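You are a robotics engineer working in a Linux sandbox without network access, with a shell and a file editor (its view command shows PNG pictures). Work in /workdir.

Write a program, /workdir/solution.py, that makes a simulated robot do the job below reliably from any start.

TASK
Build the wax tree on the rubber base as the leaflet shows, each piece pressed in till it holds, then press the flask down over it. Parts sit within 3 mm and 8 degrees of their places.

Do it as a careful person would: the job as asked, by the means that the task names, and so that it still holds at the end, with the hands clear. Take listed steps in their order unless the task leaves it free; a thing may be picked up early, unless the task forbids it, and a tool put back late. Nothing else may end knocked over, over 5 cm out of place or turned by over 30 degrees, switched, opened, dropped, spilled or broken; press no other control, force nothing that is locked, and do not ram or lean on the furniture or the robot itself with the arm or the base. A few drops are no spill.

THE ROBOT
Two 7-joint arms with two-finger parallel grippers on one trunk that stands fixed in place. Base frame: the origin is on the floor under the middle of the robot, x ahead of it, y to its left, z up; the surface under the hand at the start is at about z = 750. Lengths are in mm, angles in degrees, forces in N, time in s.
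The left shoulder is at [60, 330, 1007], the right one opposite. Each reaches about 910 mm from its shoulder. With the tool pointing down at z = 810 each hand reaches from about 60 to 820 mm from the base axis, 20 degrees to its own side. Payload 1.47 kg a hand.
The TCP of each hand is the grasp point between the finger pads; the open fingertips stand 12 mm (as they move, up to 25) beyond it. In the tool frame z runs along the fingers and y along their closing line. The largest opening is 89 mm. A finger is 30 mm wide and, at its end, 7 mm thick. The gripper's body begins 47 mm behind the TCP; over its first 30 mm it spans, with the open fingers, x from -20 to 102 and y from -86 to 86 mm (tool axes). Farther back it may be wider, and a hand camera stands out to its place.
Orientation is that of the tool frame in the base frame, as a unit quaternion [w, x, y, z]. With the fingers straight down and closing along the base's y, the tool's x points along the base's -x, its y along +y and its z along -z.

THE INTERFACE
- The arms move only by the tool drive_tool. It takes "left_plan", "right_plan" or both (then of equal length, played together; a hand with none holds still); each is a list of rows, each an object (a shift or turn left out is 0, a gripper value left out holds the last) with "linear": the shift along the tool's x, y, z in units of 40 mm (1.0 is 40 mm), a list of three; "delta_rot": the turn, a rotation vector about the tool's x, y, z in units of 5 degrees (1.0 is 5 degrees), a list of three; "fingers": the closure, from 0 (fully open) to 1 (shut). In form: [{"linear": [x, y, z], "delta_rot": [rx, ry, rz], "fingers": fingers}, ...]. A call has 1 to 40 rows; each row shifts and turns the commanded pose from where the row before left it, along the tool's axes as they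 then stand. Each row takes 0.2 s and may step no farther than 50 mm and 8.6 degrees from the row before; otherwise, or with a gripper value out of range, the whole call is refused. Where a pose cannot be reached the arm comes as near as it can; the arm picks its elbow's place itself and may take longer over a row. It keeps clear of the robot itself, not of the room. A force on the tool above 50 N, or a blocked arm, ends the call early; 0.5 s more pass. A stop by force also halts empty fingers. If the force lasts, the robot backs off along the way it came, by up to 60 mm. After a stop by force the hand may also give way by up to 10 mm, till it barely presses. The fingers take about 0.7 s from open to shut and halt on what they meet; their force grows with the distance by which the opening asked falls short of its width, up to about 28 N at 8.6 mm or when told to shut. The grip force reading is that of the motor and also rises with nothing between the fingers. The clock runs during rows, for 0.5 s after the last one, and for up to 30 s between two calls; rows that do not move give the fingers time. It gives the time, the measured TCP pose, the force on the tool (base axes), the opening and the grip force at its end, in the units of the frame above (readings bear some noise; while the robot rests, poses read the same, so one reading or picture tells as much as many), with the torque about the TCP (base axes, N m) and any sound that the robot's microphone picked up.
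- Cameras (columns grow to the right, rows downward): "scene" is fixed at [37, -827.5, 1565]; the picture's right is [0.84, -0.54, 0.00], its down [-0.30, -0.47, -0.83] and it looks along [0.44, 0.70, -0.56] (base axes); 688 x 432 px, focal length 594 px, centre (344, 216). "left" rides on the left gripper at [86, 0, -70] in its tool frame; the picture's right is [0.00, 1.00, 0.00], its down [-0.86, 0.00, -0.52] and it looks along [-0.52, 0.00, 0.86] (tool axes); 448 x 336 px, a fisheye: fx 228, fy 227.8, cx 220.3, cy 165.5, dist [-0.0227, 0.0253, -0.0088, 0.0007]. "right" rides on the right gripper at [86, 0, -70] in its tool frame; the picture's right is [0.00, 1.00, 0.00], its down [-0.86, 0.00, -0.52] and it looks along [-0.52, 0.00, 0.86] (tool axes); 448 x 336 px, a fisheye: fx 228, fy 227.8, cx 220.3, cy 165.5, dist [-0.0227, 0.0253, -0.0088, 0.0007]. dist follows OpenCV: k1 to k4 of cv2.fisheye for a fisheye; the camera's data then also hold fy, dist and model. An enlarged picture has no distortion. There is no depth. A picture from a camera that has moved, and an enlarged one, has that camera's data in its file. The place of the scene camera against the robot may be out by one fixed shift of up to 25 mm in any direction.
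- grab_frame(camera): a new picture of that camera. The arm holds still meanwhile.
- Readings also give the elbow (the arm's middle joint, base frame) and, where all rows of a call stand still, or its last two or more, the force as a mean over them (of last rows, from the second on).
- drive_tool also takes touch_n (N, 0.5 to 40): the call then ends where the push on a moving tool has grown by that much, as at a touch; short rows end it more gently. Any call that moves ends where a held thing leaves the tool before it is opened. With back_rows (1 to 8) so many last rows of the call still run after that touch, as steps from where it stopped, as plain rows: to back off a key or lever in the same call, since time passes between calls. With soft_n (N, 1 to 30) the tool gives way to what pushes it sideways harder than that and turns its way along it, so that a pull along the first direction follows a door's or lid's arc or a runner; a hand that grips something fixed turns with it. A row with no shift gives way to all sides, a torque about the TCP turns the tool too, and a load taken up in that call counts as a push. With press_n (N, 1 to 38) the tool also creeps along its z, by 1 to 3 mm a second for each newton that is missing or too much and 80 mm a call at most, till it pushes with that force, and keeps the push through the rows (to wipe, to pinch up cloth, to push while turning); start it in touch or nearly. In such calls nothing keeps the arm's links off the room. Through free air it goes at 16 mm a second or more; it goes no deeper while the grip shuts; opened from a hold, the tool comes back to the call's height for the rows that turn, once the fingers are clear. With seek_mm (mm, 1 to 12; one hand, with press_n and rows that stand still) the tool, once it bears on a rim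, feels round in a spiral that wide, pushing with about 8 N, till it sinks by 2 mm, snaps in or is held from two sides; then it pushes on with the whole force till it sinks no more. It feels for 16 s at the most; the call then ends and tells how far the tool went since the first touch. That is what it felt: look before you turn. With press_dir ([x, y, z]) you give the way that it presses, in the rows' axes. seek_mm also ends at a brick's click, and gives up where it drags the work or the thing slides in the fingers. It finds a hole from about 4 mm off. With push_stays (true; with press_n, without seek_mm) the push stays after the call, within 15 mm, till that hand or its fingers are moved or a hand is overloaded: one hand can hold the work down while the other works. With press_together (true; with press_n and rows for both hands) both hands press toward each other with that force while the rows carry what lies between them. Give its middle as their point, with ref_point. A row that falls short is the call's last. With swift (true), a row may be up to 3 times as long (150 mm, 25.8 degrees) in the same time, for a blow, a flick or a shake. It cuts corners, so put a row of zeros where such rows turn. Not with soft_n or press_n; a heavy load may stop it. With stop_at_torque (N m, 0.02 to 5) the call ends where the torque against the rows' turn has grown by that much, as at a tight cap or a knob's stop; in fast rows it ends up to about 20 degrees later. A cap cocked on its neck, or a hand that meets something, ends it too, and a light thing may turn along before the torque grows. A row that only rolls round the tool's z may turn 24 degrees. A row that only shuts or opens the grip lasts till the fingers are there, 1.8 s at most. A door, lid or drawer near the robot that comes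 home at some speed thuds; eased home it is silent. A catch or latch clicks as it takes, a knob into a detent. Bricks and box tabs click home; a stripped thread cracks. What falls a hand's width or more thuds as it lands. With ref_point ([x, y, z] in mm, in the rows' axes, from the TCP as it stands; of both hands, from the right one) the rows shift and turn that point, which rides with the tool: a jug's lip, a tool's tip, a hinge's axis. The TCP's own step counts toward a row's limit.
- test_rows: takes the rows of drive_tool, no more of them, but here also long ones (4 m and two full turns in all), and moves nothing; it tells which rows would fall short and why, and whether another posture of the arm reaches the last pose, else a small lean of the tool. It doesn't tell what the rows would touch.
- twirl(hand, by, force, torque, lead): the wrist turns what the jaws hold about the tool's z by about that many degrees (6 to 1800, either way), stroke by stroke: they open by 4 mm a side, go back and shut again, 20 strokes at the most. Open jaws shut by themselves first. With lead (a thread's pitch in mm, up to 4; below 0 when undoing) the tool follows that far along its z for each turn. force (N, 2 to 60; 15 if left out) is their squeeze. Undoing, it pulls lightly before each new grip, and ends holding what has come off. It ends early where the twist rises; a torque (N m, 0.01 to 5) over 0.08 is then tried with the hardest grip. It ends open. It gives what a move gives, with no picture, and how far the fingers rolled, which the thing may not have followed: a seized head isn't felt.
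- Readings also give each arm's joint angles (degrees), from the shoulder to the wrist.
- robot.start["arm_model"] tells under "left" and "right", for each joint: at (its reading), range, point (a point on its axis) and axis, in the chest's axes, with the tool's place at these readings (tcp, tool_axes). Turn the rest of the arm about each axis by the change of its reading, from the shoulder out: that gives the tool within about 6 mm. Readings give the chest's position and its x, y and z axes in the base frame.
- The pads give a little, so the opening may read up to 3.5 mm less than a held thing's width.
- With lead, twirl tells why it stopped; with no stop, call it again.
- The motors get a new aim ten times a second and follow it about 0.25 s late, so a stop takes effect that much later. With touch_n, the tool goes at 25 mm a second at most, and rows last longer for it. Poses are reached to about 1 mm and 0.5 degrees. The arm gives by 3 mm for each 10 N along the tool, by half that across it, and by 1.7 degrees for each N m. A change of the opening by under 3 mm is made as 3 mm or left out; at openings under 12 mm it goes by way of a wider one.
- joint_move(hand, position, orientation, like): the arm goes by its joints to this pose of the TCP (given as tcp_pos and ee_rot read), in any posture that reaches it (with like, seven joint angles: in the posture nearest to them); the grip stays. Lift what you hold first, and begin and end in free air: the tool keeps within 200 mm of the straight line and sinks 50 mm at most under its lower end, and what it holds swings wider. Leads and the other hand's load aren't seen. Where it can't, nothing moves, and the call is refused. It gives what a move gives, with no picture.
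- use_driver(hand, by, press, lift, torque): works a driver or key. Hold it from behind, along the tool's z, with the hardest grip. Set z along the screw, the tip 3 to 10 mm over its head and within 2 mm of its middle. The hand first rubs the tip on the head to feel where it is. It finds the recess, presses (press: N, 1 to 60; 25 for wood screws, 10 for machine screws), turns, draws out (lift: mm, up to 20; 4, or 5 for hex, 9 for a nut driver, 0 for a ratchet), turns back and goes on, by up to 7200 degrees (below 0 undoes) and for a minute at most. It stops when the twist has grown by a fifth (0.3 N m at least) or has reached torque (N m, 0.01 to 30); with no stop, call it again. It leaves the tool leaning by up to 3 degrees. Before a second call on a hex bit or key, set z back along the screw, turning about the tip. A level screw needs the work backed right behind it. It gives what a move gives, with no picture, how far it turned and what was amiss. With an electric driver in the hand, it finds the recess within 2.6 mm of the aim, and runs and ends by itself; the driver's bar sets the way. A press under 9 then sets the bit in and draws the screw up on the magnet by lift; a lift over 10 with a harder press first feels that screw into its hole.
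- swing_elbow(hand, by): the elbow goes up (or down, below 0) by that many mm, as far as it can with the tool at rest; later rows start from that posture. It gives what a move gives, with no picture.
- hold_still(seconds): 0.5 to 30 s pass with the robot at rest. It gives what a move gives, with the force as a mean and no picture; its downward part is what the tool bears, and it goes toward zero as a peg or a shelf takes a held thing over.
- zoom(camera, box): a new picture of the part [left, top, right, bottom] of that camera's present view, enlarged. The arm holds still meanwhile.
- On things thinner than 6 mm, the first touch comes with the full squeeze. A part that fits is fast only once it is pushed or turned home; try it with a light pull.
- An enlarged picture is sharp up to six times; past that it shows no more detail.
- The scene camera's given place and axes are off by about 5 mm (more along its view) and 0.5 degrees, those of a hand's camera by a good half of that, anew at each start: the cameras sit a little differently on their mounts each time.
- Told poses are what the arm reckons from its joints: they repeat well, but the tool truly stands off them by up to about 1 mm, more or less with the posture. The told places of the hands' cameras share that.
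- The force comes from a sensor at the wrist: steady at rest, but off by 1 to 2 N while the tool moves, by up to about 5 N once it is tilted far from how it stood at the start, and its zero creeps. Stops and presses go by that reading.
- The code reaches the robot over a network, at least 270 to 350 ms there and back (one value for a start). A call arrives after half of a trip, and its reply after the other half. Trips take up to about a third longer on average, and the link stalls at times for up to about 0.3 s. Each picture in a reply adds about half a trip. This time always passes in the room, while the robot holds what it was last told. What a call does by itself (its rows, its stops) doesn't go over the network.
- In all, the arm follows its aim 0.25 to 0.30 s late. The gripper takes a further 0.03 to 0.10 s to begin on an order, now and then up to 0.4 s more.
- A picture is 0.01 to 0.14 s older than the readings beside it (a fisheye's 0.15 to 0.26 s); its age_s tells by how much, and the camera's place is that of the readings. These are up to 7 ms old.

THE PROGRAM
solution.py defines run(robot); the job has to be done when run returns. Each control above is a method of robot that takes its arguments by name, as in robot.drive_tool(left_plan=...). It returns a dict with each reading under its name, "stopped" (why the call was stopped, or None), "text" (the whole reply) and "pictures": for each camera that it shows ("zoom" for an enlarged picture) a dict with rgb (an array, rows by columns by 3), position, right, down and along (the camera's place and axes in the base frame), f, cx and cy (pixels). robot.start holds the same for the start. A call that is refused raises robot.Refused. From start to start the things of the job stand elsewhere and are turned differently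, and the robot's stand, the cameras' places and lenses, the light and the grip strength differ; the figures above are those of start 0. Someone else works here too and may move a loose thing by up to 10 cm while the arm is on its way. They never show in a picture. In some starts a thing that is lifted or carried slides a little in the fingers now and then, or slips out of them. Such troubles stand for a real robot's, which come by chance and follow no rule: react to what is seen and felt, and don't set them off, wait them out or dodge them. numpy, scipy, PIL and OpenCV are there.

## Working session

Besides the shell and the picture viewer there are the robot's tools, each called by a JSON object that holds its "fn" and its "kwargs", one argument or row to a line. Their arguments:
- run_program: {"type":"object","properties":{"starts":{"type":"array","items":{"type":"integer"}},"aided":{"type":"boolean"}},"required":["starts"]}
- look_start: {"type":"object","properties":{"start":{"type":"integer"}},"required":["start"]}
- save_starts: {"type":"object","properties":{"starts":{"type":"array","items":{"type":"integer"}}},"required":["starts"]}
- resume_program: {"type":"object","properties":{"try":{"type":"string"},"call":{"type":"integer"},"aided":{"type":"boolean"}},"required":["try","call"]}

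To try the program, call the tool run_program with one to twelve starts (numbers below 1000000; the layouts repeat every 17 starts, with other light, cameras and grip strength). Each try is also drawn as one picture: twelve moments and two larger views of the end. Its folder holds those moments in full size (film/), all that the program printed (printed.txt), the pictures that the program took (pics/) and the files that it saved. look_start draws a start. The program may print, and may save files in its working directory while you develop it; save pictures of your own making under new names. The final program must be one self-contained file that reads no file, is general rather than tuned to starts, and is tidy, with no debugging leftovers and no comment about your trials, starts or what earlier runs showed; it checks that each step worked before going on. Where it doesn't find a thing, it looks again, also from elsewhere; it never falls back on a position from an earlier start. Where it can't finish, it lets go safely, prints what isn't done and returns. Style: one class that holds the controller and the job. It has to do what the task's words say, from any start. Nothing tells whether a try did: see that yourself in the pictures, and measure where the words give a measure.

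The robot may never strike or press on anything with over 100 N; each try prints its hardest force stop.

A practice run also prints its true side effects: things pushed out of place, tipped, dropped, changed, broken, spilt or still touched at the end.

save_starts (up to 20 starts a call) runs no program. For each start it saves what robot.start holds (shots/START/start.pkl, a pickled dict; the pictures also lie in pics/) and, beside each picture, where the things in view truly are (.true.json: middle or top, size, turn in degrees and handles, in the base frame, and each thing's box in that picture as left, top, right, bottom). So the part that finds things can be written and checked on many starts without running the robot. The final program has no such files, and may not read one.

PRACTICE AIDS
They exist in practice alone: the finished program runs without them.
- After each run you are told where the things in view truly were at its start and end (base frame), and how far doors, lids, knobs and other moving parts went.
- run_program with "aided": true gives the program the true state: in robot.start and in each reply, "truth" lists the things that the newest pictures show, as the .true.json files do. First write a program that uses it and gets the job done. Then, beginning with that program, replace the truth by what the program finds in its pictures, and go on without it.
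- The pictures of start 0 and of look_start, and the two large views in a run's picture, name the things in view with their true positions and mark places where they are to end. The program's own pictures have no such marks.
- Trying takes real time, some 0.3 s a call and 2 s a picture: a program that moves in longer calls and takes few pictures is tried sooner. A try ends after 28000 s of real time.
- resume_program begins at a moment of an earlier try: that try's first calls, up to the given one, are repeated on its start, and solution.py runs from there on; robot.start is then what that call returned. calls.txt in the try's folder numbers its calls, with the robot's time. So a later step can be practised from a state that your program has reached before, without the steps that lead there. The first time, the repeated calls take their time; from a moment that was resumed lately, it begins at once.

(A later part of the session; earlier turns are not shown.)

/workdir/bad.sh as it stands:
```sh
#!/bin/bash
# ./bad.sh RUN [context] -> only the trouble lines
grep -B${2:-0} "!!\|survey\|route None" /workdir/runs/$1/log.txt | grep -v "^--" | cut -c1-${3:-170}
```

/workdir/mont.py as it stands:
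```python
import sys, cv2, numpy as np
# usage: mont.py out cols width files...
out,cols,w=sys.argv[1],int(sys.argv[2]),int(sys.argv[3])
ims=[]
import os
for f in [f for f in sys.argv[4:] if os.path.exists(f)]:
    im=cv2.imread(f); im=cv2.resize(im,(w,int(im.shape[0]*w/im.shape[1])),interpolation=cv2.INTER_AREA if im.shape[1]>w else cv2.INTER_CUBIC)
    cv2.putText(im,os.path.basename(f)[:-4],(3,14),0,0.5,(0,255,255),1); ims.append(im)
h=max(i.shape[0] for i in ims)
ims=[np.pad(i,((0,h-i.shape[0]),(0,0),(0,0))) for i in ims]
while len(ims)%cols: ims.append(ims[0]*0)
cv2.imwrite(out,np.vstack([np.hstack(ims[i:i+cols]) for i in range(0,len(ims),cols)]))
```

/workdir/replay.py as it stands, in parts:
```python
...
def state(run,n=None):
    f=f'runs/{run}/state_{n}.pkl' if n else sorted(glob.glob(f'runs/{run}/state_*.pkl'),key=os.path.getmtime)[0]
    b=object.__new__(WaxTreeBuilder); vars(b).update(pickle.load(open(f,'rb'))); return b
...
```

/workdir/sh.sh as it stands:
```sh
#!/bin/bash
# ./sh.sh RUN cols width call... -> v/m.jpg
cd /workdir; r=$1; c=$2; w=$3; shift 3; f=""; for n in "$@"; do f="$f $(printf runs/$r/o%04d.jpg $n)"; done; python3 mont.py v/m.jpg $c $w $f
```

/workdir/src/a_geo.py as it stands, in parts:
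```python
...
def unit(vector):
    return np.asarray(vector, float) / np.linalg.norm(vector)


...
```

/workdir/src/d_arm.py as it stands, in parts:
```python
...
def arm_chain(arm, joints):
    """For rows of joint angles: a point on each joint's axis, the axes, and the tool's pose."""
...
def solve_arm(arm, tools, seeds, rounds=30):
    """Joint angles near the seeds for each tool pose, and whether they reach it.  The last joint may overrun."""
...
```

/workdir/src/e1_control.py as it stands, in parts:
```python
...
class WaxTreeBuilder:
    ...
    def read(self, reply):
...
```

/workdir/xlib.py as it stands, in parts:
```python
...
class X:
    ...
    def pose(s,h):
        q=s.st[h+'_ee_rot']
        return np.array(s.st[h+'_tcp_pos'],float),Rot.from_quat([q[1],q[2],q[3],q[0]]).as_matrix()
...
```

```bash
cd /workdir; for s in 7 8; do echo == $s; cut -c1-210 runs/038_start$s/log.txt | grep -v "touch row\|fit sight_up"; done;  for s in 9 11 12 14 17; do ./bad.sh 038_start$s; done
```

```text
== 7
[38 59] survey None missing 0 wall 638 front 632 (105s)
[38 59] === part 0 base
[42 90] locate  base [599.6 197.9 762. ] tilt 0 s1.00 m1.00 (8s)
[42 90] === part 1 flask
[48 101] locate  flask [392.1 -99.4 794.5] tilt 90 s0.63 m0.62 (13s)
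[48 101] route  flask table None rough_grasps left room 6.0 6.0 ease 24 z[ 0.3 -0.4 -0.9] take[ 20  52   0  84  67  90 -22] put[ 54   8   0 129  10  12 -14] (3s)
[55 120]   fit sight_thing | m0.55 n0 s0 -0.3 0.8 3.1 -0.8 0.6 1.7
[57 123]   fit sight_thing | m0.29 n0 s-0 -0.1 0.4 1.4 -0.3 -0.7 -0.5
[57 123]  pick !! False l [483.1 -61.2 837.9] o20.4 F[-0.5  0.2 -0.5] (10s)
[57 123] move !! False l [483.1 -61.2 837.9] o20.4 F[-0.5  0.2 -0.5] (10s)
[57 123] recover None l [483.1 -61.2 837.9] o20.4 F[-0.5  0.2 -0.5] (0s)
[57 123] === part 1 flask
[64 136] locate  flask [391.9 -93.8 794.5] tilt 90 s0.65 m0.63 (9s)
[64 136] route  flask table None rough_grasps left room 6.0 6.0 ease 24 z[ 0.2 -0.4 -0.9] take[ 19  44   0  97  72  84 -26] put[ 56   6   0 132   7  11  -9] (1s)
[72 154]   fit sight_thing | m0.44 n0 s-0 0.1 -0.2 2.4 4.6 -3.2 5.8
[72 154]  pick !! False l [493.4 -22.7 845.8] o20.4 F[-0.8  0.3 -0.6] (7s)
[72 154] move !! False l [493.4 -22.7 845.8] o20.4 F[-0.8  0.3 -0.6] (7s)
[72 154] recover None l [493.4 -22.7 845.8] o20.4 F[-0.8  0.3 -0.6] (0s)
[72 154] === part 1 flask
[79 167] locate  flask [392.3 -94.  794.5] tilt 90 s0.64 m0.63 (11s)
[79 167] route  flask table None rough_grasps left room 6.0 6.0 ease 24 z[ 0.2 -0.4 -0.9] take[ 19  45   0  96  72  84 -25] put[ 54   8   0 129  10  12 -14] (2s)
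[87 186]   fit sight_thing | m0.44 n0 s-0 -0.3 0.5 2.2 2.7 -4.0 5.4
[87 186]  pick !! False l [493.9 -23.8 846.1] o20.4 F[-0.6  0.3 -0.6] (6s)
[87 186] move !! False l [493.9 -23.8 846.1] o20.4 F[-0.6  0.3 -0.6] (6s)
[87 186] recover None l [493.9 -23.8 846.1] o20.4 F[-0.6  0.3 -0.6] (0s)
[87 186] !! ERROR snags
[87 186] END
== 8
[38 58] survey None missing 0 wall 534 front 728 (105s)
[38 58] === part 0 base
[42 90] locate  base [668.9  95.9 762. ] tilt 0 s0.99 m1.00 (7s)
[42 90] === part 1 flask
[49 103] locate  flask [ 534.7 -252.8  794.5] tilt 90 s0.60 m0.59 (16s)
[49 103] route  flask table None grasps right room 6.0 6.0 ease 7 z[-0.   0.3 -1. ] take[  92   32  -42  154 -104   69   95] put[ 14  -6   0 137  19  47  91] (1s)
[57 123]   fit sight_thing | m0.87 n0 s0 -0.7 0.4 1.5 -2.4 -0.4 -0.1
[59 126]   fit sight_thing | m0.79 n0 s0 -0.4 0.2 0.4 -0.3 -0.0 -0.1
[61 130]  pick True r [ 457.5 -238.4  836.2] o6.0 F[0.  0.2 0.6] (10s)
[63 133]   fit examine | m0.70 n0 s0 0.3 0.9 1.3 0.8 -1.6 0.9
[63 133]   GRIP True m0.70 [-2.7 -0.5  1.6  0.8 -1.6  0.9]
[63 133]  lift True r [ 457.7 -238.1  861.4] o6.0 F[ 0.   0.2 -2.9] (2s)
[69 144]   fit examine | m0.83 n0 s0 -0.2 0.0 -0.3 -1.2 -0.2 -0.7
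[69 144]   GRIP True m0.83 [-1.1  2.5  0.7 -1.2 -0.2 -0.7]
[71 151]   lower True r [ 456.7 -183.4  902.1] o6.0 F[ 0.2 -0.2 -2.5] tip[-170.7 -275.8   -0.7] (1s)
[73 154]  set_down True r [ 456.3 -191.1  931.1] o12.7 F[ 0.  -0.2  0.1] (10s)
[73 154] move True r [ 456.3 -191.1  931.1] o12.7 F[ 0.  -0.2  0.1] (22s)
[73 154] === part 1 flask
[79 163] locate  flask [ 496.9 -178.7  825. ] tilt 0 s0.43 m0.73 (15s)
[79 163] route  flask home 1 grasps left room 6.0 6.0 ease 18 z[-0.  0. -1.] take[52 46  0 59  0 73  7] put[  17   31    1   82    0   65 -130] (14s)
[88 191]   fit sight_thing | m0.98 n0 s0 0.4 1.7 -2.7 -0.1 0.5 0.1
[90 195]   fit sight_thing | m0.94 n0 s0 -0.1 1.1 -2.1 -0.1 -0.1 -0.0
[92 199]  pick True l [ 469.3 -207.8  903.2] o5.6 F[ 0.4 -0.6  0.3] (11s)
[94 201]   fit examine | m0.92 n0 s0 -0.4 0.3 2.2 -0.9 0.2 -2.8
[94 201]   GRIP True m0.92 [-2.   2.7  2.9 -0.9  0.2 -2.8]
[94 201]  lift True l [ 469.2 -207.9  928. ] o5.6 F[-0.4 -0.3 -3.3] (2s)
[100 211]   fit tree_stays | m0.95 n62 s58 2.7 1.6 0.0 0.0 0.0 -0.2
[112 239]   lower False l [650.1 132.8 912.9] o5.6 F[ 0.3 -0.5 -3.2] tip[-0.2  0.8  7.7] (2s)
[113 239]   sits True l [649.6 132.7 912.9] o5.6 F[ 0.3 -0.5 -3.2] tip[0.5 0.3 8.4] (0s)
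[113 239]  insert True l [649.6 132.7 912.9] o5.6 F[ 0.3 -0.5 -3.2] (21s)
[119 254]   lower True l [670.3  96.2 926. ] o76.0 F[ 0.1 -0.5  0.8] (1s)
[121 258]    !! stopped drive_tool stopped in row 1 (left hand): the held thing left the tool; the commanded pose is now the measured one
[121 258]   press None l [671.9  99.3 925.9] o76.4 F[-0.4 -0.3  1.3] !! no snap (2s)
[122 260]  press_flask None l [670.   96.4 957. ] o76.4 F[0.1 0.1 0.1] !! no snap (5s)
[123 260]  fit sight_thing | m0.98 n57 s56 0.2 0.1 0.0 -0.0 -0.0 -0.0 | m1.23 n0 s1 0.7 0.7 -1.4 0.6 0.2 3.6
[123 260] move !! False l [669.5  96.4 956.8] o76.4 F[0.1 0.1 0.1] (42s)
[123 260] recover None l [669.5  96.4 956.8] o76.4 F[0.1 0.1 0.1] (0s)
[123 260] === part 1 flask
[123 260]  still_seated True  (0s)
[123 260] locate  flask [670.9  96.5 834.2] tilt 0 s0.00 m1.23 (0s)
[123 260] route  flask home 1 grasps left room 6.0 6.0 ease 16 z[ 0. -0. -1.] take[ 24  34   0  78   0  67 -31] put[ 23  33   0  79   0  66 -36] (1s)
[128 270]   fit sight_thing | m0.98 n53 s52 -2.2 -0.7 -0.0 0.0 -0.0 -0.0 | m1.13 n0 s0 -3.2 -0.9 -1.6 -0.2 0.9 0.8
[130 273]   fit sight_thing | m0.97 n35 s34 -0.0 -0.0 -0.0 0.0 -0.0 0.0 | m1.11 n0 s0 -0.1 0.1 -1.3 0.0 0.6 -0.1
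[132 278]  pick True l [634.2  71.5 912.4] o5.6 F[1.1 0.  0.4] (7s)
[133 279]  twist True l [632.   74.9 912.4] o5.6 F[ 1.8 -0.6  0.1] (1s)
[139 292]   lower True l [669.   96.2 925.9] o76.0 F[0.  0.4 1.1] (2s)
[141 299]   press None l [669.6  94.7 898.9] o76.4 F[-1.  -1.2  4.5] !! no snap (3s)
[142 301]  press_flask None l [668.1  97.7 955.2] o76.4 F[ 0.1  0.1 -0.1] !! no snap (7s)
[143 301]  fit sight_thing | m0.41 n56 s6 0.4 0.2 0.0 -0.0 0.0 -0.0 | m1.20 n0 s1 2.0 2.7 -1.0 -0.8 1.3 3.4
[143 301] move !! False l [667.8  97.7 954.9] o76.4 F[ 0.1  0.1 -0.1] (16s)
[143 301] recover None l [667.8  97.7 954.9] o76.4 F[ 0.1  0.1 -0.1] (0s)
[143 301] === part 1 flask
[143 301]  still_seated True  (0s)
[143 301] locate  flask [669.1  96.1 834.2] tilt 0 s0.00 m1.20 (0s)
[143 301] route  flask home 1 grasps left room 6.0 6.0 ease 25 z[-0. -0. -1.] take[19 30  0 84  0 64 67] put[19 30  0 84  0 64 64] (1s)
[148 311]   fit sight_thing | m0.95 n55 s50 3.5 1.0 -0.0 -0.0 0.0 0.0 | m1.20 n0 s1 3.5 0.9 -0.6 -0.2 0.5 2.2
[150 315]   fit sight_thing | m1.00 n35 s35 0.2 0.0 -0.0 -0.0 0.0 -0.0 | m1.09 n0 s0 0.6 -0.3 -0.9 -0.3 0.2 -0.0
[152 319]  pick True l [641.  124.8 912.2] o5.2 F[0.7 0.4 0.8] (6s)
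[154 322]   fit examine | m1.08 n0 s0 -0.3 -0.3 1.8 0.3 0.7 2.0
[154 322]   GRIP True m1.08 [-0.1 -1.   2.   0.3  0.7  2. ]
[154 322]  lift True l [640.5 125.1 936.8] o5.2 F[ 0.1 -0.1 -3.1] (2s)
[157 326]   fit tree_stays | m0.76 n149 s95 -1.3 -0.1 0.0 -0.0 0.0 -0.4
[173 357]   lower True l [639.4 127.  925.3] o5.2 F[-0.1  0.3 -1.5] tip[-3.4 -1.6 20.7] (1s)
[174 357]   sits !! False l [639.  127.5 925.1] o5.2 F[-0.1  0.3 -1.5] tip[-3.6 -1.7 20.8] (0s)
[174 357]  insert !! False l [639.  127.5 925.1] o5.2 F[-0.1  0.3 -1.5] (21s)
[176 360]   fit examine | m1.04 n0 s0 -0.0 0.1 0.8 0.1 -0.1 0.1
[176 360]  lift True l [639.5 127.6 949.6] o5.2 F[ 0.1 -0.1 -3.2] (2s)
[179 364]   fit tree_stays | m0.76 n148 s96 -0.3 -0.9 0.0 -0.0 0.0 -0.1
[191 390]   lower True l [639.2 128.2 925.2] o5.2 F[ 0.2  0.  -1.5] tip[-3.6 -0.7 20.8] (1s)
[192 390]   sits !! False l [638.8 128.2 925. ] o5.2 F[ 0.2  0.  -1.5] tip[-4.  -0.9 20.6] (0s)
[192 390]  insert !! False l [638.8 128.2 925. ] o5.2 F[ 0.2  0.  -1.5] (19s)
[194 393]   fit examine | m1.05 n0 s0 -0.1 0.1 0.8 0.2 -0.1 0.0
[194 393]  lift True l [639.2 127.6 949.8] o5.2 F[-0.3 -0.1 -3.6] (2s)
[197 398]   fit tree_stays | m0.75 n150 s93 -0.7 -0.9 0.0 -0.0 0.0 0.0
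[213 430]   lower False l [638.2 127.7 912.9] o5.2 F[ 0.  -0.1 -3. ] tip[-3.6 -0.9  8.2] (2s)
[214 430]   sits True l [638.  127.6 913.1] o5.2 F[ 0.  -0.1 -3. ] tip[-0.3 -0.4  9.2] (0s)
[214 430]  insert True l [638.  127.6 913.1] o5.2 F[ 0.  -0.1 -3. ] (21s)
[220 445]   lower True l [668.5  96.8 925.9] o76.0 F[ 0.2 -0.3  0.9] (1s)
[222 451]    !! stopped drive_tool stopped in row 9 (left hand): the held thing left the tool; the commanded pose is now the measured one
[222 451]    heard: snap 20.25 [('heard', 'snap')]
[222 451]   press None l [669.3  96.6 923.8] o76.8 F[-0.6 -0.5  3.5] (3s)
[223 453]  press_flask None l [668.2  97.8 957. ] o76.4 F[-0.3 -0.2  0. ] (6s)
[224 453]  fit sight_thing | m0.76 n58 s37 0.8 -0.2 0.0 0.0 0.0 0.0 | m1.27 n0 s1 0.4 -0.3 -1.3 0.0 0.1 3.2
[224 453] move True l [668.   97.7 956.9] o76.4 F[-0.3 -0.2  0. ] (80s)
[224 453] flask True
[232 469] END
[38 57] survey None missing 0 wall 588 front 713 (107s)
[38 58] survey None missing 0 wall 638 front 611 (107s)
[116 261]    !! stopped drive_tool stopped in row 9 (left hand): the held thing left the tool; the commanded pose is now the measured one
[38 57] survey None missing 0 wall 536 front 663 (112s)
[122 257]   !! stopped drive_tool stopped in row 3 (left hand): the held thing left the tool; the commanded pose is now the measured one
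[38 55] survey None missing 0 wall 584 front 761 (105s)
[118 256]   !! stopped drive_tool stopped in row 4 (left hand): the held thing left the tool; the commanded pose is now the measured one
[38 55] survey None missing 0 wall 584 front 701 (107s)
[117 246]   !! stopped drive_tool stopped in row 2 (left hand): the held thing left the tool; the commanded pose is now the measured one
```

```bash
cd /workdir && awk '($1>=114 && $1<=123)||($1>=134 && $1<=143)||($1>=215 && $1<=224)' runs/038_start8/log2.txt | cut -c1-150; for s in 9 11 12 14 17; do grep -B1 -A2 " 24$\| 32.4" runs/038_start$s/log2.txt; grep "heard" runs/038_start$s/log.txt; done; ./sh.sh 038_start7 3 560 55 57 72
```

```text
114 drive_tool l [650.1, 132.8, 912.9] o12.7 F[-0.1, -0.1, 0.2] M[0.0, -0.02, -0.01] 
115 drive_tool l [649.6, 132.7, 942.7] o12.7 F[0.0, -0.2, 0.1] M[0.03, 0.0, -0.01] 
116 drive_tool l [670.9, 95.9, 957.0] o12.7 F[0.0, -0.1, 0.1] M[0.0, 0.0, -0.01] 
117 drive_tool l [670.8, 96.2, 957.4] o76.0 F[0.2, 0.0, 0.2] M[0.0, 0.02, -0.01] 
118 drive_tool l [670.6, 96.7, 938.2] o76.0 F[0.0, -0.4, 0.3] M[0.04, -0.01, -0.01] 
119 drive_tool l [670.3, 96.2, 926.0] o76.0 F[0.1, -0.5, 0.8] M[0.04, 0.01, -0.01] 
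120 drive_tool l [671.7, 97.4, 922.6] o82.4 F[-2.5, 1.8, 11.5] M[0.11, 0.17, 0.03] 15
121 drive_tool l [671.9, 99.3, 925.9] o76.4 F[-0.4, -0.3, 1.3] M[0.03, -0.05, -0.02] 20.25
122 drive_tool l [670.0, 96.4, 957.0] o76.4 F[0.1, 0.1, 0.1] M[-0.01, 0.02, 0.0] 
123 zoom 
134 drive_tool l [631.8, 75.0, 912.1] o12.7 F[0.0, -0.2, 0.3] M[0.04, 0.01, 0.0] 
135 drive_tool l [631.6, 75.2, 942.2] o12.7 F[-0.1, -0.1, 0.1] M[0.0, -0.03, -0.02] 
136 drive_tool l [668.4, 95.5, 957.7] o12.7 F[-0.2, -0.1, 0.4] M[0.0, -0.05, -0.01] 
137 drive_tool l [668.2, 95.4, 957.8] o76.0 F[-0.1, -0.1, 0.2] M[0.01, -0.03, -0.01] 
138 drive_tool l [669.0, 96.4, 937.5] o76.0 F[0.0, 0.2, 0.2] M[-0.03, -0.01, -0.01] 
139 drive_tool l [669.0, 96.2, 925.9] o76.0 F[0.0, 0.4, 1.1] M[-0.03, -0.03, -0.01] 
140 drive_tool l [669.8, 94.5, 924.6] o76.8 F[-3.2, 0.0, 13.3] M[0.06, 0.28, 0.0] 15
141 drive_tool l [669.6, 94.7, 898.9] o76.4 F[-1.0, -1.2, 4.5] M[-0.02, -0.01, 0.01] 20.25
142 drive_tool l [668.1, 97.7, 955.2] o76.4 F[0.1, 0.1, -0.1] M[-0.02, 0.01, -0.01] 
143 zoom 
215 drive_tool l [638.7, 127.3, 912.8] o12.7 F[0.0, -0.3, 0.5] M[0.04, 0.0, -0.01] 
216 drive_tool l [638.3, 128.5, 943.1] o12.7 F[-0.1, 0.3, 0.3] M[-0.04, -0.02, -0.01] 
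217 drive_tool l [668.8, 96.1, 957.6] o12.7 F[-0.2, -0.2, 0.2] M[0.01, -0.03, 0.0] 
218 drive_tool l [668.9, 96.4, 957.5] o76.0 F[-0.2, -0.2, 0.2] M[0.03, -0.03, -0.01] 
219 drive_tool l [668.4, 96.6, 937.7] o76.0 F[0.1, -0.2, 0.6] M[0.03, 0.01, 0.0] 
220 drive_tool l [668.5, 96.8, 925.9] o76.0 F[0.2, -0.3, 0.9] M[0.01, 0.0, 0.0] 
221 drive_tool l [668.8, 97.3, 925.6] o74.8 F[-5.3, 1.9, 15.8] M[0.25, 0.45, 0.02] 15
222 drive_tool l [669.3, 96.6, 923.8] o76.8 F[-0.6, -0.5, 3.5] M[0.01, 0.06, 0.02] 20.25
223 drive_tool l [668.2, 97.8, 957.0] o76.4 F[-0.3, -0.2, 0.0] M[0.03, -0.03, 0.0] 
224 zoom 
[114 249]    heard: snap 20.25 [('heard', 'snap')]
[116 261]    heard: snap 20.25 [('heard', 'snap')]
[121 256]    heard: snap 20.25 [('heard', 'snap')]
[117 255]    heard: snap 20.25 [('heard', 'snap')]
[116 245]    heard: snap 20.25 [('heard', 'snap')]
```

View /workdir/v/m.jpg

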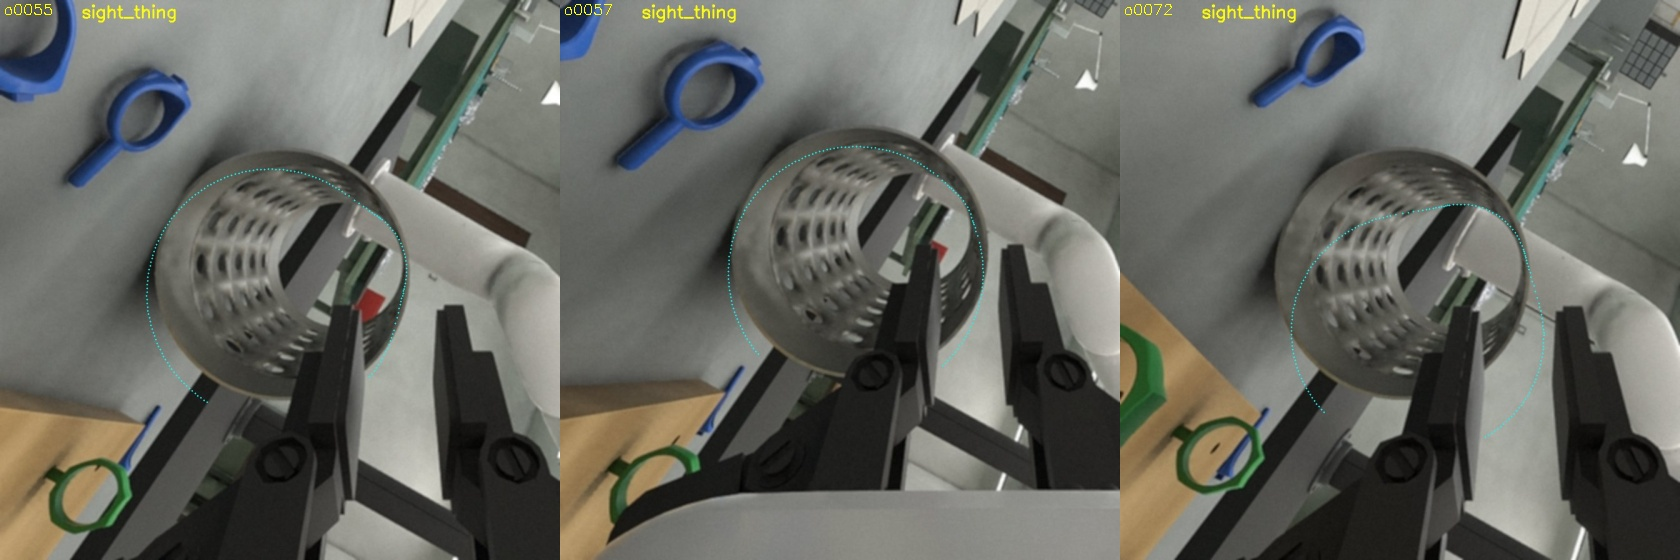

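```bash
cd /workdir && cat pushes2.py; head -5 runs/038_start8/calls.txt | cut -c1-300; cat replay.py; cat bench.py
```

```text
from replay import *
import re,sys
np.set_printoptions(precision=1,suppress=True,linewidth=200)
def vec(s): return np.array([float(x) for x in re.findall(r'-?\d+\.?\d*',s)])
rows=[]
for run in sys.argv[2:]:
    L2={}
    for l in open(f'runs/{run}/log2.txt'):
        m=re.match(r'(\d+) \S+ [lr] \[(.*?)\] o(\S+) F\[(.*?)\] M\[(.*?)\] ?(\d*)',l)
        if m: L2[int(m[1])]=(vec(m[2]),vec(m[4]),vec(m[5]),m[6])
    lines=open(f'runs/{run}/log.txt').read().split('\n'); snaps={int(l[1:].split()[0]) for l in lines if 'heard: snap' in l}
    for l in lines:
        if '=== part' in l: part=l.split('part')[1].split(); sn=int(l[1:].split()[0])
        if ' push ' in l and 'tip[' in l and part[1] in sys.argv[1]:
            n=int(l[1:].split()[0]); k=n
            while L2.get(k,(0,0,0,''))[3] or k not in L2: k-=1
            b=state(run,sn); T=b.tree.pose; tip=apply(T,vec(l[l.find('tip['):l.rfind(']')]))+4*Z
            p,F,M,_=L2[n]; F=F-L2[k][1]*[1,1,0]; M=M-L2[k][2]; Mt=M+np.cross(p-tip,F)/1000
            R=T[:3,:3]
            rows.append((int(part[0]),'%s %d %s %sN %s x%.0f d%s F%s Mtip%s'%(run[1:3]+'/'+run[-2:],n,part[0],L2[n][3],'SNAP' if n in snaps else '----',p[0],(p-L2[k][0])@R,F@R,(Mt@R*100)[:2])))
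for r in sorted(rows,key=lambda r:r[0]): print(r[1])
1 3.3 s joint_move
2 4.8 s drive_tool
3 9.3 s joint_move
4 10.8 s drive_tool
5 11.2 s zoom
from dbg import *
import glob, json, os
G=loadall(); globals().update(G)
np.set_printoptions(precision=2,suppress=True,linewidth=160)
def state(run,n=None):
    f=f'runs/{run}/state_{n}.pkl' if n else sorted(glob.glob(f'runs/{run}/state_*.pkl'),key=os.path.getmtime)[0]
    b=object.__new__(WaxTreeBuilder); vars(b).update(pickle.load(open(f,'rb'))); return b
def view_of(run,num,hand,opening=88.8):
    f=f'runs/{run}/pics/{num:03d}_zoom'; p=json.load(open(f+'.json')); p['rgb']=cv2.imread(f+'.png')[:,:,::-1].copy()
    told=frame(Rotation.from_matrix(np.c_[p['right'],p['down'],p['along']]).as_matrix(),p['position'])
    v=make_view(p,told@hand.mount,hand.balance); v.tool=told@inverse(CAMERA); screen_off(v,hand_screens(v.tool,opening,6)); return v
from dbg import *
import time
G=loadall(); globals().update(G)
MAPS=pickle.load(open('maps.pkl','rb'))
def builder(n):
    b=WaxTreeBuilder(Record(start=pickle.load(open(f'shots/{n}/start.pkl','rb')))); m=MAPS[n]
    b.things=[thing_at(k,P,1) for k,P in m['things']]; b.wood=m['wood'].copy(); b.leaflet=m['leaflet']; b.wall=m['wall']
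    base=[t for t in b.things if t.kind=='base'][0]; b.things=[t for t in b.things if t is not base]
    b.tree=body([(SHAPES['base'],np.eye(4))],base.pose,1)
    if b.leaflet is not None: b.front=apply(b.leaflet,[(0,-210,0),(0,210,0)])[:,0].min()-50
    return b
```

```bash
cd /workdir && cat > defl.py <<'E'
from replay import *
import re,sys
def vec(s): return np.array([float(x) for x in re.findall(r'-?\d+\.?\d*',s)])
data=[]
for run in sorted(glob.glob('runs/02[89]_*')+glob.glob('runs/038_*')):
    run=run[5:]; L2={}
    for l in open(f'runs/{run}/log2.txt'):
        m=re.match(r'(\d+) \S+ ([lr]) \[(.*?)\] o(\S+) F\[(.*?)\] M\[(.*?)\] ?([\d.]*)',l)
        if m: L2[int(m[1])]=(vec(m[3]),vec(m[5]),vec(m[6]),m[7],m[2])
    b=state(run)
    for l in open(f'runs/{run}/log.txt'):
        if ' route ' in l and 'put[' in l: put=vec(l[l.find('put['):l.rfind(']')]); kind=l.split('route')[1].split()[0]
        if re.search(r' press ',l):
            n=int(l[1:].split()[0]); k=n
            while k not in L2 or L2[k][3]: k-=1
            first=k+1
            while first not in L2 and first<n: first+=1
            if first not in L2 or not L2[first][3]: continue
            p0,F0,M0,_,h=L2[k]; p,F,M,_,_=L2[first]
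            if F[2]<10: continue
            hand=b.hands['lr'.index(h)]; T=arm_chain(hand.arm,put[None])[2][0]; T[:3,3]=p0
            j=solve_arm(hand.arm,T[None],[put])[0]; pts,ax,_=arm_chain(hand.arm,j)
            J=np.c_[np.cross(ax[0],p0-pts[0]),ax[0]].T
            tau=J.T@np.r_[F-F0,1000*(M-M0)]
            data.append((run,kind,h,p0,p-p0,F-F0,J[:2]*tau,J,T))
A=np.vstack([d[6] for d in data]); y=np.concatenate([d[4][:2] for d in data])
from scipy.optimize import nnls
c,_=nnls(A,y); print(len(data),'compliance (rad/Nm)',c*1000,'rms',y.std(),(y-A@c).std())
np.set_printoptions(precision=1)
for d in data[::3]:
    J=d[7]; free=(J[:3]*c)@J[:3].T@Z*15
    print(d[0][4:],d[1][:4],d[2],d[3][:2],'tz',d[8][:3,2],'moved',d[4][:2],'F',d[5],'model',d[6]@c,'free15',free)
E
python3 defl.py
```

```text
146 compliance (rad/Nm) [0. 0. 0. 0. 0. 0. 0.] rms 1.7750011563088444 0.5074188928757929
start19 stem l [749.4 256. ] tz [ 0.  0. -1.] moved [ 1.3 -0.3] F [-7.3  1.5 16.5] model [1.2 0.5] free15 [ 3.7 -0.4  4.5]
start19 band l [744.2 286.9] tz [ 0. -0. -1.] moved [2.  1.3] F [-3.8  1.7 13.4] model [1.7 1. ] free15 [ 3.6 -0.2  4.5]
start19 band l [744.  225.4] tz [ 0. -0. -1.] moved [ 1.3 -1. ] F [-3.3 -0.9 12.5] model [ 1.6 -1.4] free15 [ 3.6 -0.5  4.6]
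start19 sign l [748.3 283. ] tz [ 0. -0. -1.] moved [2.6 1.7] F [-1.5  2.5 15.5] model [2.9 1.9] free15 [ 3.2 -0.2  4.6]
start19 sign l [746.4 229.8] tz [ 0.2 -0.2 -1. ] moved [ 3.5 -2.9] F [-2.3 -2.2 15.2] model [ 2.9 -2.6] free15 [ 3.9 -0.3  5.3]
start19 flas l [755.6 256.5] tz [ 0.2  0.1 -1. ] moved [0.1 1.8] F [-3.8  1.5 15.2] model [2.  0.6] free15 [ 3.1 -0.9  5. ]
start20 band l [682.5 156. ] tz [ 0. -0. -1.] moved [ 1.4 -0.8] F [-3.5  1.2 11.7] model [ 1.4 -0.2] free15 [ 3.7 -1.   4.3]
start20 band l [644.7 190.6] tz [ 0. -0. -1.] moved [1.2 0.6] F [-5.   2.4 12. ] model [1.  0.6] free15 [ 3.9 -0.9  4. ]
start20 sign l [686.1 151.3] tz [ 0. -0. -1.] moved [ 3.7 -2.1] F [ 0.6 -0.2 12.9] model [ 3.  -0.9] free15 [ 3.3 -0.9  4.4]
start20 sign l [647.2 190.9] tz [ 0. -0. -1.] moved [3.3 1.1] F [-2.5  2.3 15.8] model [3.  0.6] free15 [ 3.7 -0.9  4.2]
start22 red l [684.2 181.9] tz [ 0.2 -0.1 -1. ] moved [ 1.1 -0.5] F [-5.   0.5 13.4] model [ 2.1 -1.1] free15 [ 4.7 -0.8  5.2]
start22 band l [698.7 148.7] tz [ 0. -0. -1.] moved [ 1.7 -0.5] F [-2.5 -0.3 11.6] model [ 1.6 -1.2] free15 [ 3.6 -1.   4.3]
start22 yell l [692.1 179.6] tz [ 0. -0. -1.] moved [2.1 0. ] F [-2.7  0.8 15.4] model [ 2.4 -0.4] free15 [ 3.4 -0.8  4.3]
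start22 sign l [702.  149.1] tz [ 0. -0. -1.] moved [ 3.2 -2.8] F [-0.2 -1.5 15.4] model [ 3.1 -2.2] free15 [ 3.2 -0.9  4.5]
start22 dome l [693.  177.6] tz [ 0. -0. -1.] moved [ 2.5 -0.5] F [-1.   0.5 15.5] model [ 3.1 -0.5] free15 [ 3.2 -0.8  4.4]
start23 red l [588.3 127.6] tz [ 0. -0. -1.] moved [ 1.3 -0.4] F [-4.4  1.6 11.4] model [ 0.7 -0.4] free15 [ 3.8 -1.5  3.7]
start23 band l [597.   92.7] tz [ 0.   0.2 -1. ] moved [ 1.3 -1. ] F [-1.9  1.4 12.2] model [ 1.6 -0.1] free15 [ 2.9 -1.5  3.3]
start23 yell l [590.8 128.5] tz [ 0. -0. -1.] moved [ 1.5 -1. ] F [-2.7  1.4 13.9] model [ 2.1 -0.5] free15 [ 3.6 -1.4  3.9]
start23 sign l [598.3  97.2] tz [ 0. -0. -1.] moved [ 3.5 -3.4] F [-0.3 -1.3 15.6] model [ 3.2 -2.4] free15 [ 3.5 -1.5  4.1]
start23 dome l [590.6 127. ] tz [ 0. -0. -1.] moved [ 3.3 -1.5] F [-1.4  1.1 15.3] model [ 3.1 -0.8] free15 [ 3.4 -1.3  4. ]
start24 band l [625.6 198.3] tz [ 0. -0. -1.] moved [ 1.8 -0.1] F [-3.4  0.3 12.3] model [ 1.5 -0.8] free15 [ 3.9 -0.9  3.8]
start24 band l [577.7 218.6] tz [ 0. -0. -1.] moved [0.3 1. ] F [-4.5  1.7 10.8] model [0.8 0.2] free15 [ 3.9 -0.8  3.4]
start24 sign l [628.  197.9] tz [ 0. -0. -1.] moved [ 4.5 -0.4] F [ 0.9  0.4 15. ] model [ 4.  -0.5] free15 [ 3.6 -0.8  4. ]
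start24 sign l [580.8 216.9] tz [ 0. -0. -1.] moved [2.6 0.4] F [-2.9  1.7 15.7] model [2.8 0. ] free15 [ 3.7 -0.8  3.7]
start25 stem l [670.7  95.8] tz [ 0. -0. -1.] moved [ 1.2 -0.5] F [-6.9  3.  15.8] model [ 1.  -0.1] free15 [ 3.7 -1.4  4.1]
start25 band l [683.  123.7] tz [ 0. -0. -1.] moved [1.9 0.3] F [-3.3  1.9 13.9] model [ 2.  -0.2] free15 [ 3.6 -1.2  4.3]
start25 band l [651.   74.1] tz [ 0. -0. -1.] moved [ 1.3 -2.3] F [-4.2  0.4 13.1] model [ 1.2 -1.6] free15 [ 3.5 -1.5  4.2]
start25 sign l [682.1 129.2] tz [ 0. -0. -1.] moved [3.7 0.3] F [-0.8  2.8 15.5] model [3.6 1. ] free15 [ 3.3 -1.1  4.4]
start25 sign l [654.   68.5] tz [ 0. -0. -1.] moved [ 2.4 -2.7] F [-3.5 -1.  16.2] model [ 1.8 -2.8] free15 [ 3.2 -1.4  4.4]
start26 red l [593.7 126.2] tz [ 0. -0. -1.] moved [ 1.4 -0.2] F [-4.7  1.3 14.2] model [ 1.2 -0.8] free15 [ 3.7 -1.4  3.7]
start26 band l [601.7  96.6] tz [ 0. -0. -1.] moved [ 1.9 -0.8] F [-3.7  1.1 12.6] model [ 1.4 -0.8] free15 [ 3.7 -1.6  3.9]
start26 yell l [597.6 125.2] tz [ 0. -0. -1.] moved [ 2.2 -1.4] F [-2.8  0.7 15.8] model [ 2.4 -1.2] free15 [ 3.6 -1.4  4. ]
start26 sign l [606.5  96.1] tz [ 0. -0. -1.] moved [ 4.1 -3.4] F [-0.4 -1.5 16.7] model [ 3.5 -2.7] free15 [ 3.5 -1.5  4.1]
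start27 red l [714.1  81.1] tz [ 0.2  0.2 -1. ] moved [ 0.7 -0.6] F [-4.3  2.  12.6] model [1.3 0.1] free15 [ 3.3 -1.5  4.7]
start27 band l [735.3  62.1] tz [ 0.1 -0.2 -1. ] moved [ 1.5 -0.8] F [-2.5  0.4 14.2] model [ 2.5 -1.4] free15 [ 3.8 -1.2  5.5]
start27 yell l [715.  81.] tz [ 0.2  0.1 -1. ] moved [ 2.7 -0.5] F [-2.9  1.2 16.6] model [ 3.1 -1.2] free15 [ 3.7 -1.7  5.5]
start28 stem l [565.2 232.3] tz [ 0. -0. -1.] moved [ 1.1 -0.5] F [-5.7  1.5 16.8] model [ 1.5 -0.4] free15 [ 3.7 -1.2  3. ]
start28 band l [574.6 260.4] tz [ 0. -0. -1.] moved [ 1.6 -0.1] F [-2.9  1.  11.4] model [1.6 0. ] free15 [ 4.1 -0.6  3.5]
start28 band l [545.6 210.8] tz [ 0. -0. -1.] moved [ 0.7 -1.2] F [-4.5 -0.3 11.4] model [ 0.7 -0.8] free15 [ 3.9 -1.   3.3]
start28 sign l [577.5 261.4] tz [ 0. -0. -1.] moved [3.9 1. ] F [-0.6  2.6 15.2] model [3.8 1. ] free15 [ 3.9 -0.5  3.8]
start28 sign l [546.  209.9] tz [ 0. -0. -1.] moved [ 2.5 -2.3] F [-3.3 -0.9 14.4] model [ 2.1 -1.4] free15 [ 3.7 -0.9  3.6]
start29 stem l [623.1  90.9] tz [ 0. -0. -1.] moved [ 1.7 -0.9] F [-7.4  3.1 16.3] model [ 0.8 -0.4] free15 [ 3.8 -1.6  3.9]
start29 band l [633.  119.1] tz [ 0. -0. -1.] moved [2.2 0.4] F [-3.3  3.7 14.8] model [2.4 0.9] free15 [ 3.7 -1.3  4. ]
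start29 band l [603.1  70.4] tz [ 0. -0. -1.] moved [ 0.4 -2.4] F [-3.5  0.5 13.1] model [ 1.4 -1.4] free15 [ 3.5 -1.7  3.9]
start29 sign l [636.6 117.6] tz [ 0. -0. -1.] moved [4.6 0.1] F [-0.6  3.3 17.3] model [4.2 0.9] free15 [ 3.4 -1.3  4.2]
start29 sign l [605.4  63.3] tz [ 0. -0. -1.] moved [ 2.  -3.4] F [-3.8 -0.8 16.7] model [ 1.8 -2.9] free15 [ 3.4 -1.6  4.2]
start11 flas l [563.9 231.4] tz [ 0. -0. -1.] moved [ 1.7 -1.4] F [-4.3  0.3 16.4] model [ 1.6 -0.7] free15 [ 3.7 -0.7  3.9]
start17 flas l [448.2 165.2] tz [ 0. -0. -1.] moved [ 1.8 -0.3] F [-4.1  1.6 14.2] model [ 1.3 -0.6] free15 [ 3.4 -1.5  3.5]
start8 flas l [668.5  96.8] tz [ 0. -0. -1.] moved [0.3 0.5] F [-5.5  2.2 14.9] model [ 0.8 -0.2] free15 [ 3.1 -1.2  4.5]
```

```bash
cd /workdir && python3 - <<'E'
import re
s=open('defl.py').read()
s=s.replace("        if ' route '","        if '=== part' in l: sn=int(l[1:].split()[0])\n        if ' route '").replace("J,T))","J,T,state(run,sn).tree.pose[:3,3],hand.arm.points[0]))")
s=s[:s.index("for d in data[::3]")]+'''
np.set_printoptions(precision=3); print(c*1e6)
for kind in ('stem','red','band','yellow','signet','dome','flask'):
    D=[d for d in data if d[1]==kind and (kind not in('band','signet') or np.linalg.norm((d[3]-d[9])[:2])>15)]
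    A=np.vstack([np.c_[d[5][2]*unit((d[3]-d[9])[:2])*(kind in('band','signet')),-d[5][:2]] for d in D]); y=np.concatenate([d[4][:2] for d in D])
    k=np.linalg.lstsq(A,y,rcond=None)[0]
    free=np.array([((d[7][:3]*c)@d[7][:3].T@Z)@np.c_[unit((d[3]-d[10])*[1,1,0]),np.cross(Z,unit((d[3]-d[10])*[1,1,0])),Z] for d in D])
    print(kind,len(D),'radial/N, lateral/N',k,'rms %.2f'%(y-A@k).std(),'dz %.1f at %.1f'%(np.mean([d[4][2] for d in D]),np.mean([d[5][2] for d in D])),'free',free.mean(0),free.std(0))
'''
open('defl.py','w').write(s)
E
python3 defl.py
```

```text
146 compliance (rad/Nm) [0. 0. 0. 0. 0. 0. 0.] rms 1.7750011563088444 0.5074188928757929
[1.408 0.152 0.79  1.124 0.    3.643 0.   ]
stem 10 radial/N, lateral/N [0.    0.172] rms 0.22 dz -1.5 at 16.0 free [ 0.259 -0.007  0.251] [0.02  0.016 0.029]
red 10 radial/N, lateral/N [0.   0.24] rms 0.20 dz -0.4 at 13.7 free [ 0.258 -0.007  0.268] [0.028 0.017 0.036]
band 50 radial/N, lateral/N [0.103 0.337] rms 0.62 dz -2.6 at 13.2 free [0.26  0.003 0.273] [0.012 0.01  0.036]
yellow 10 radial/N, lateral/N [0.  0.8] rms 0.42 dz -1.0 at 15.7 free [ 0.25  -0.002  0.287] [0.02  0.012 0.044]
signet 46 radial/N, lateral/N [0.489 2.57 ] rms 0.75 dz -2.8 at 15.4 free [0.245 0.002 0.286] [0.013 0.006 0.033]
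dome 7 radial/N, lateral/N [0.    2.421] rms 1.15 dz -1.8 at 15.7 free [0.234 0.003 0.291] [0.014 0.007 0.034]
flask 13 radial/N, lateral/N [0.    0.025] rms 0.95 dz -0.8 at 14.4 free [ 0.226 -0.013  0.285] [0.015 0.016 0.029]
```

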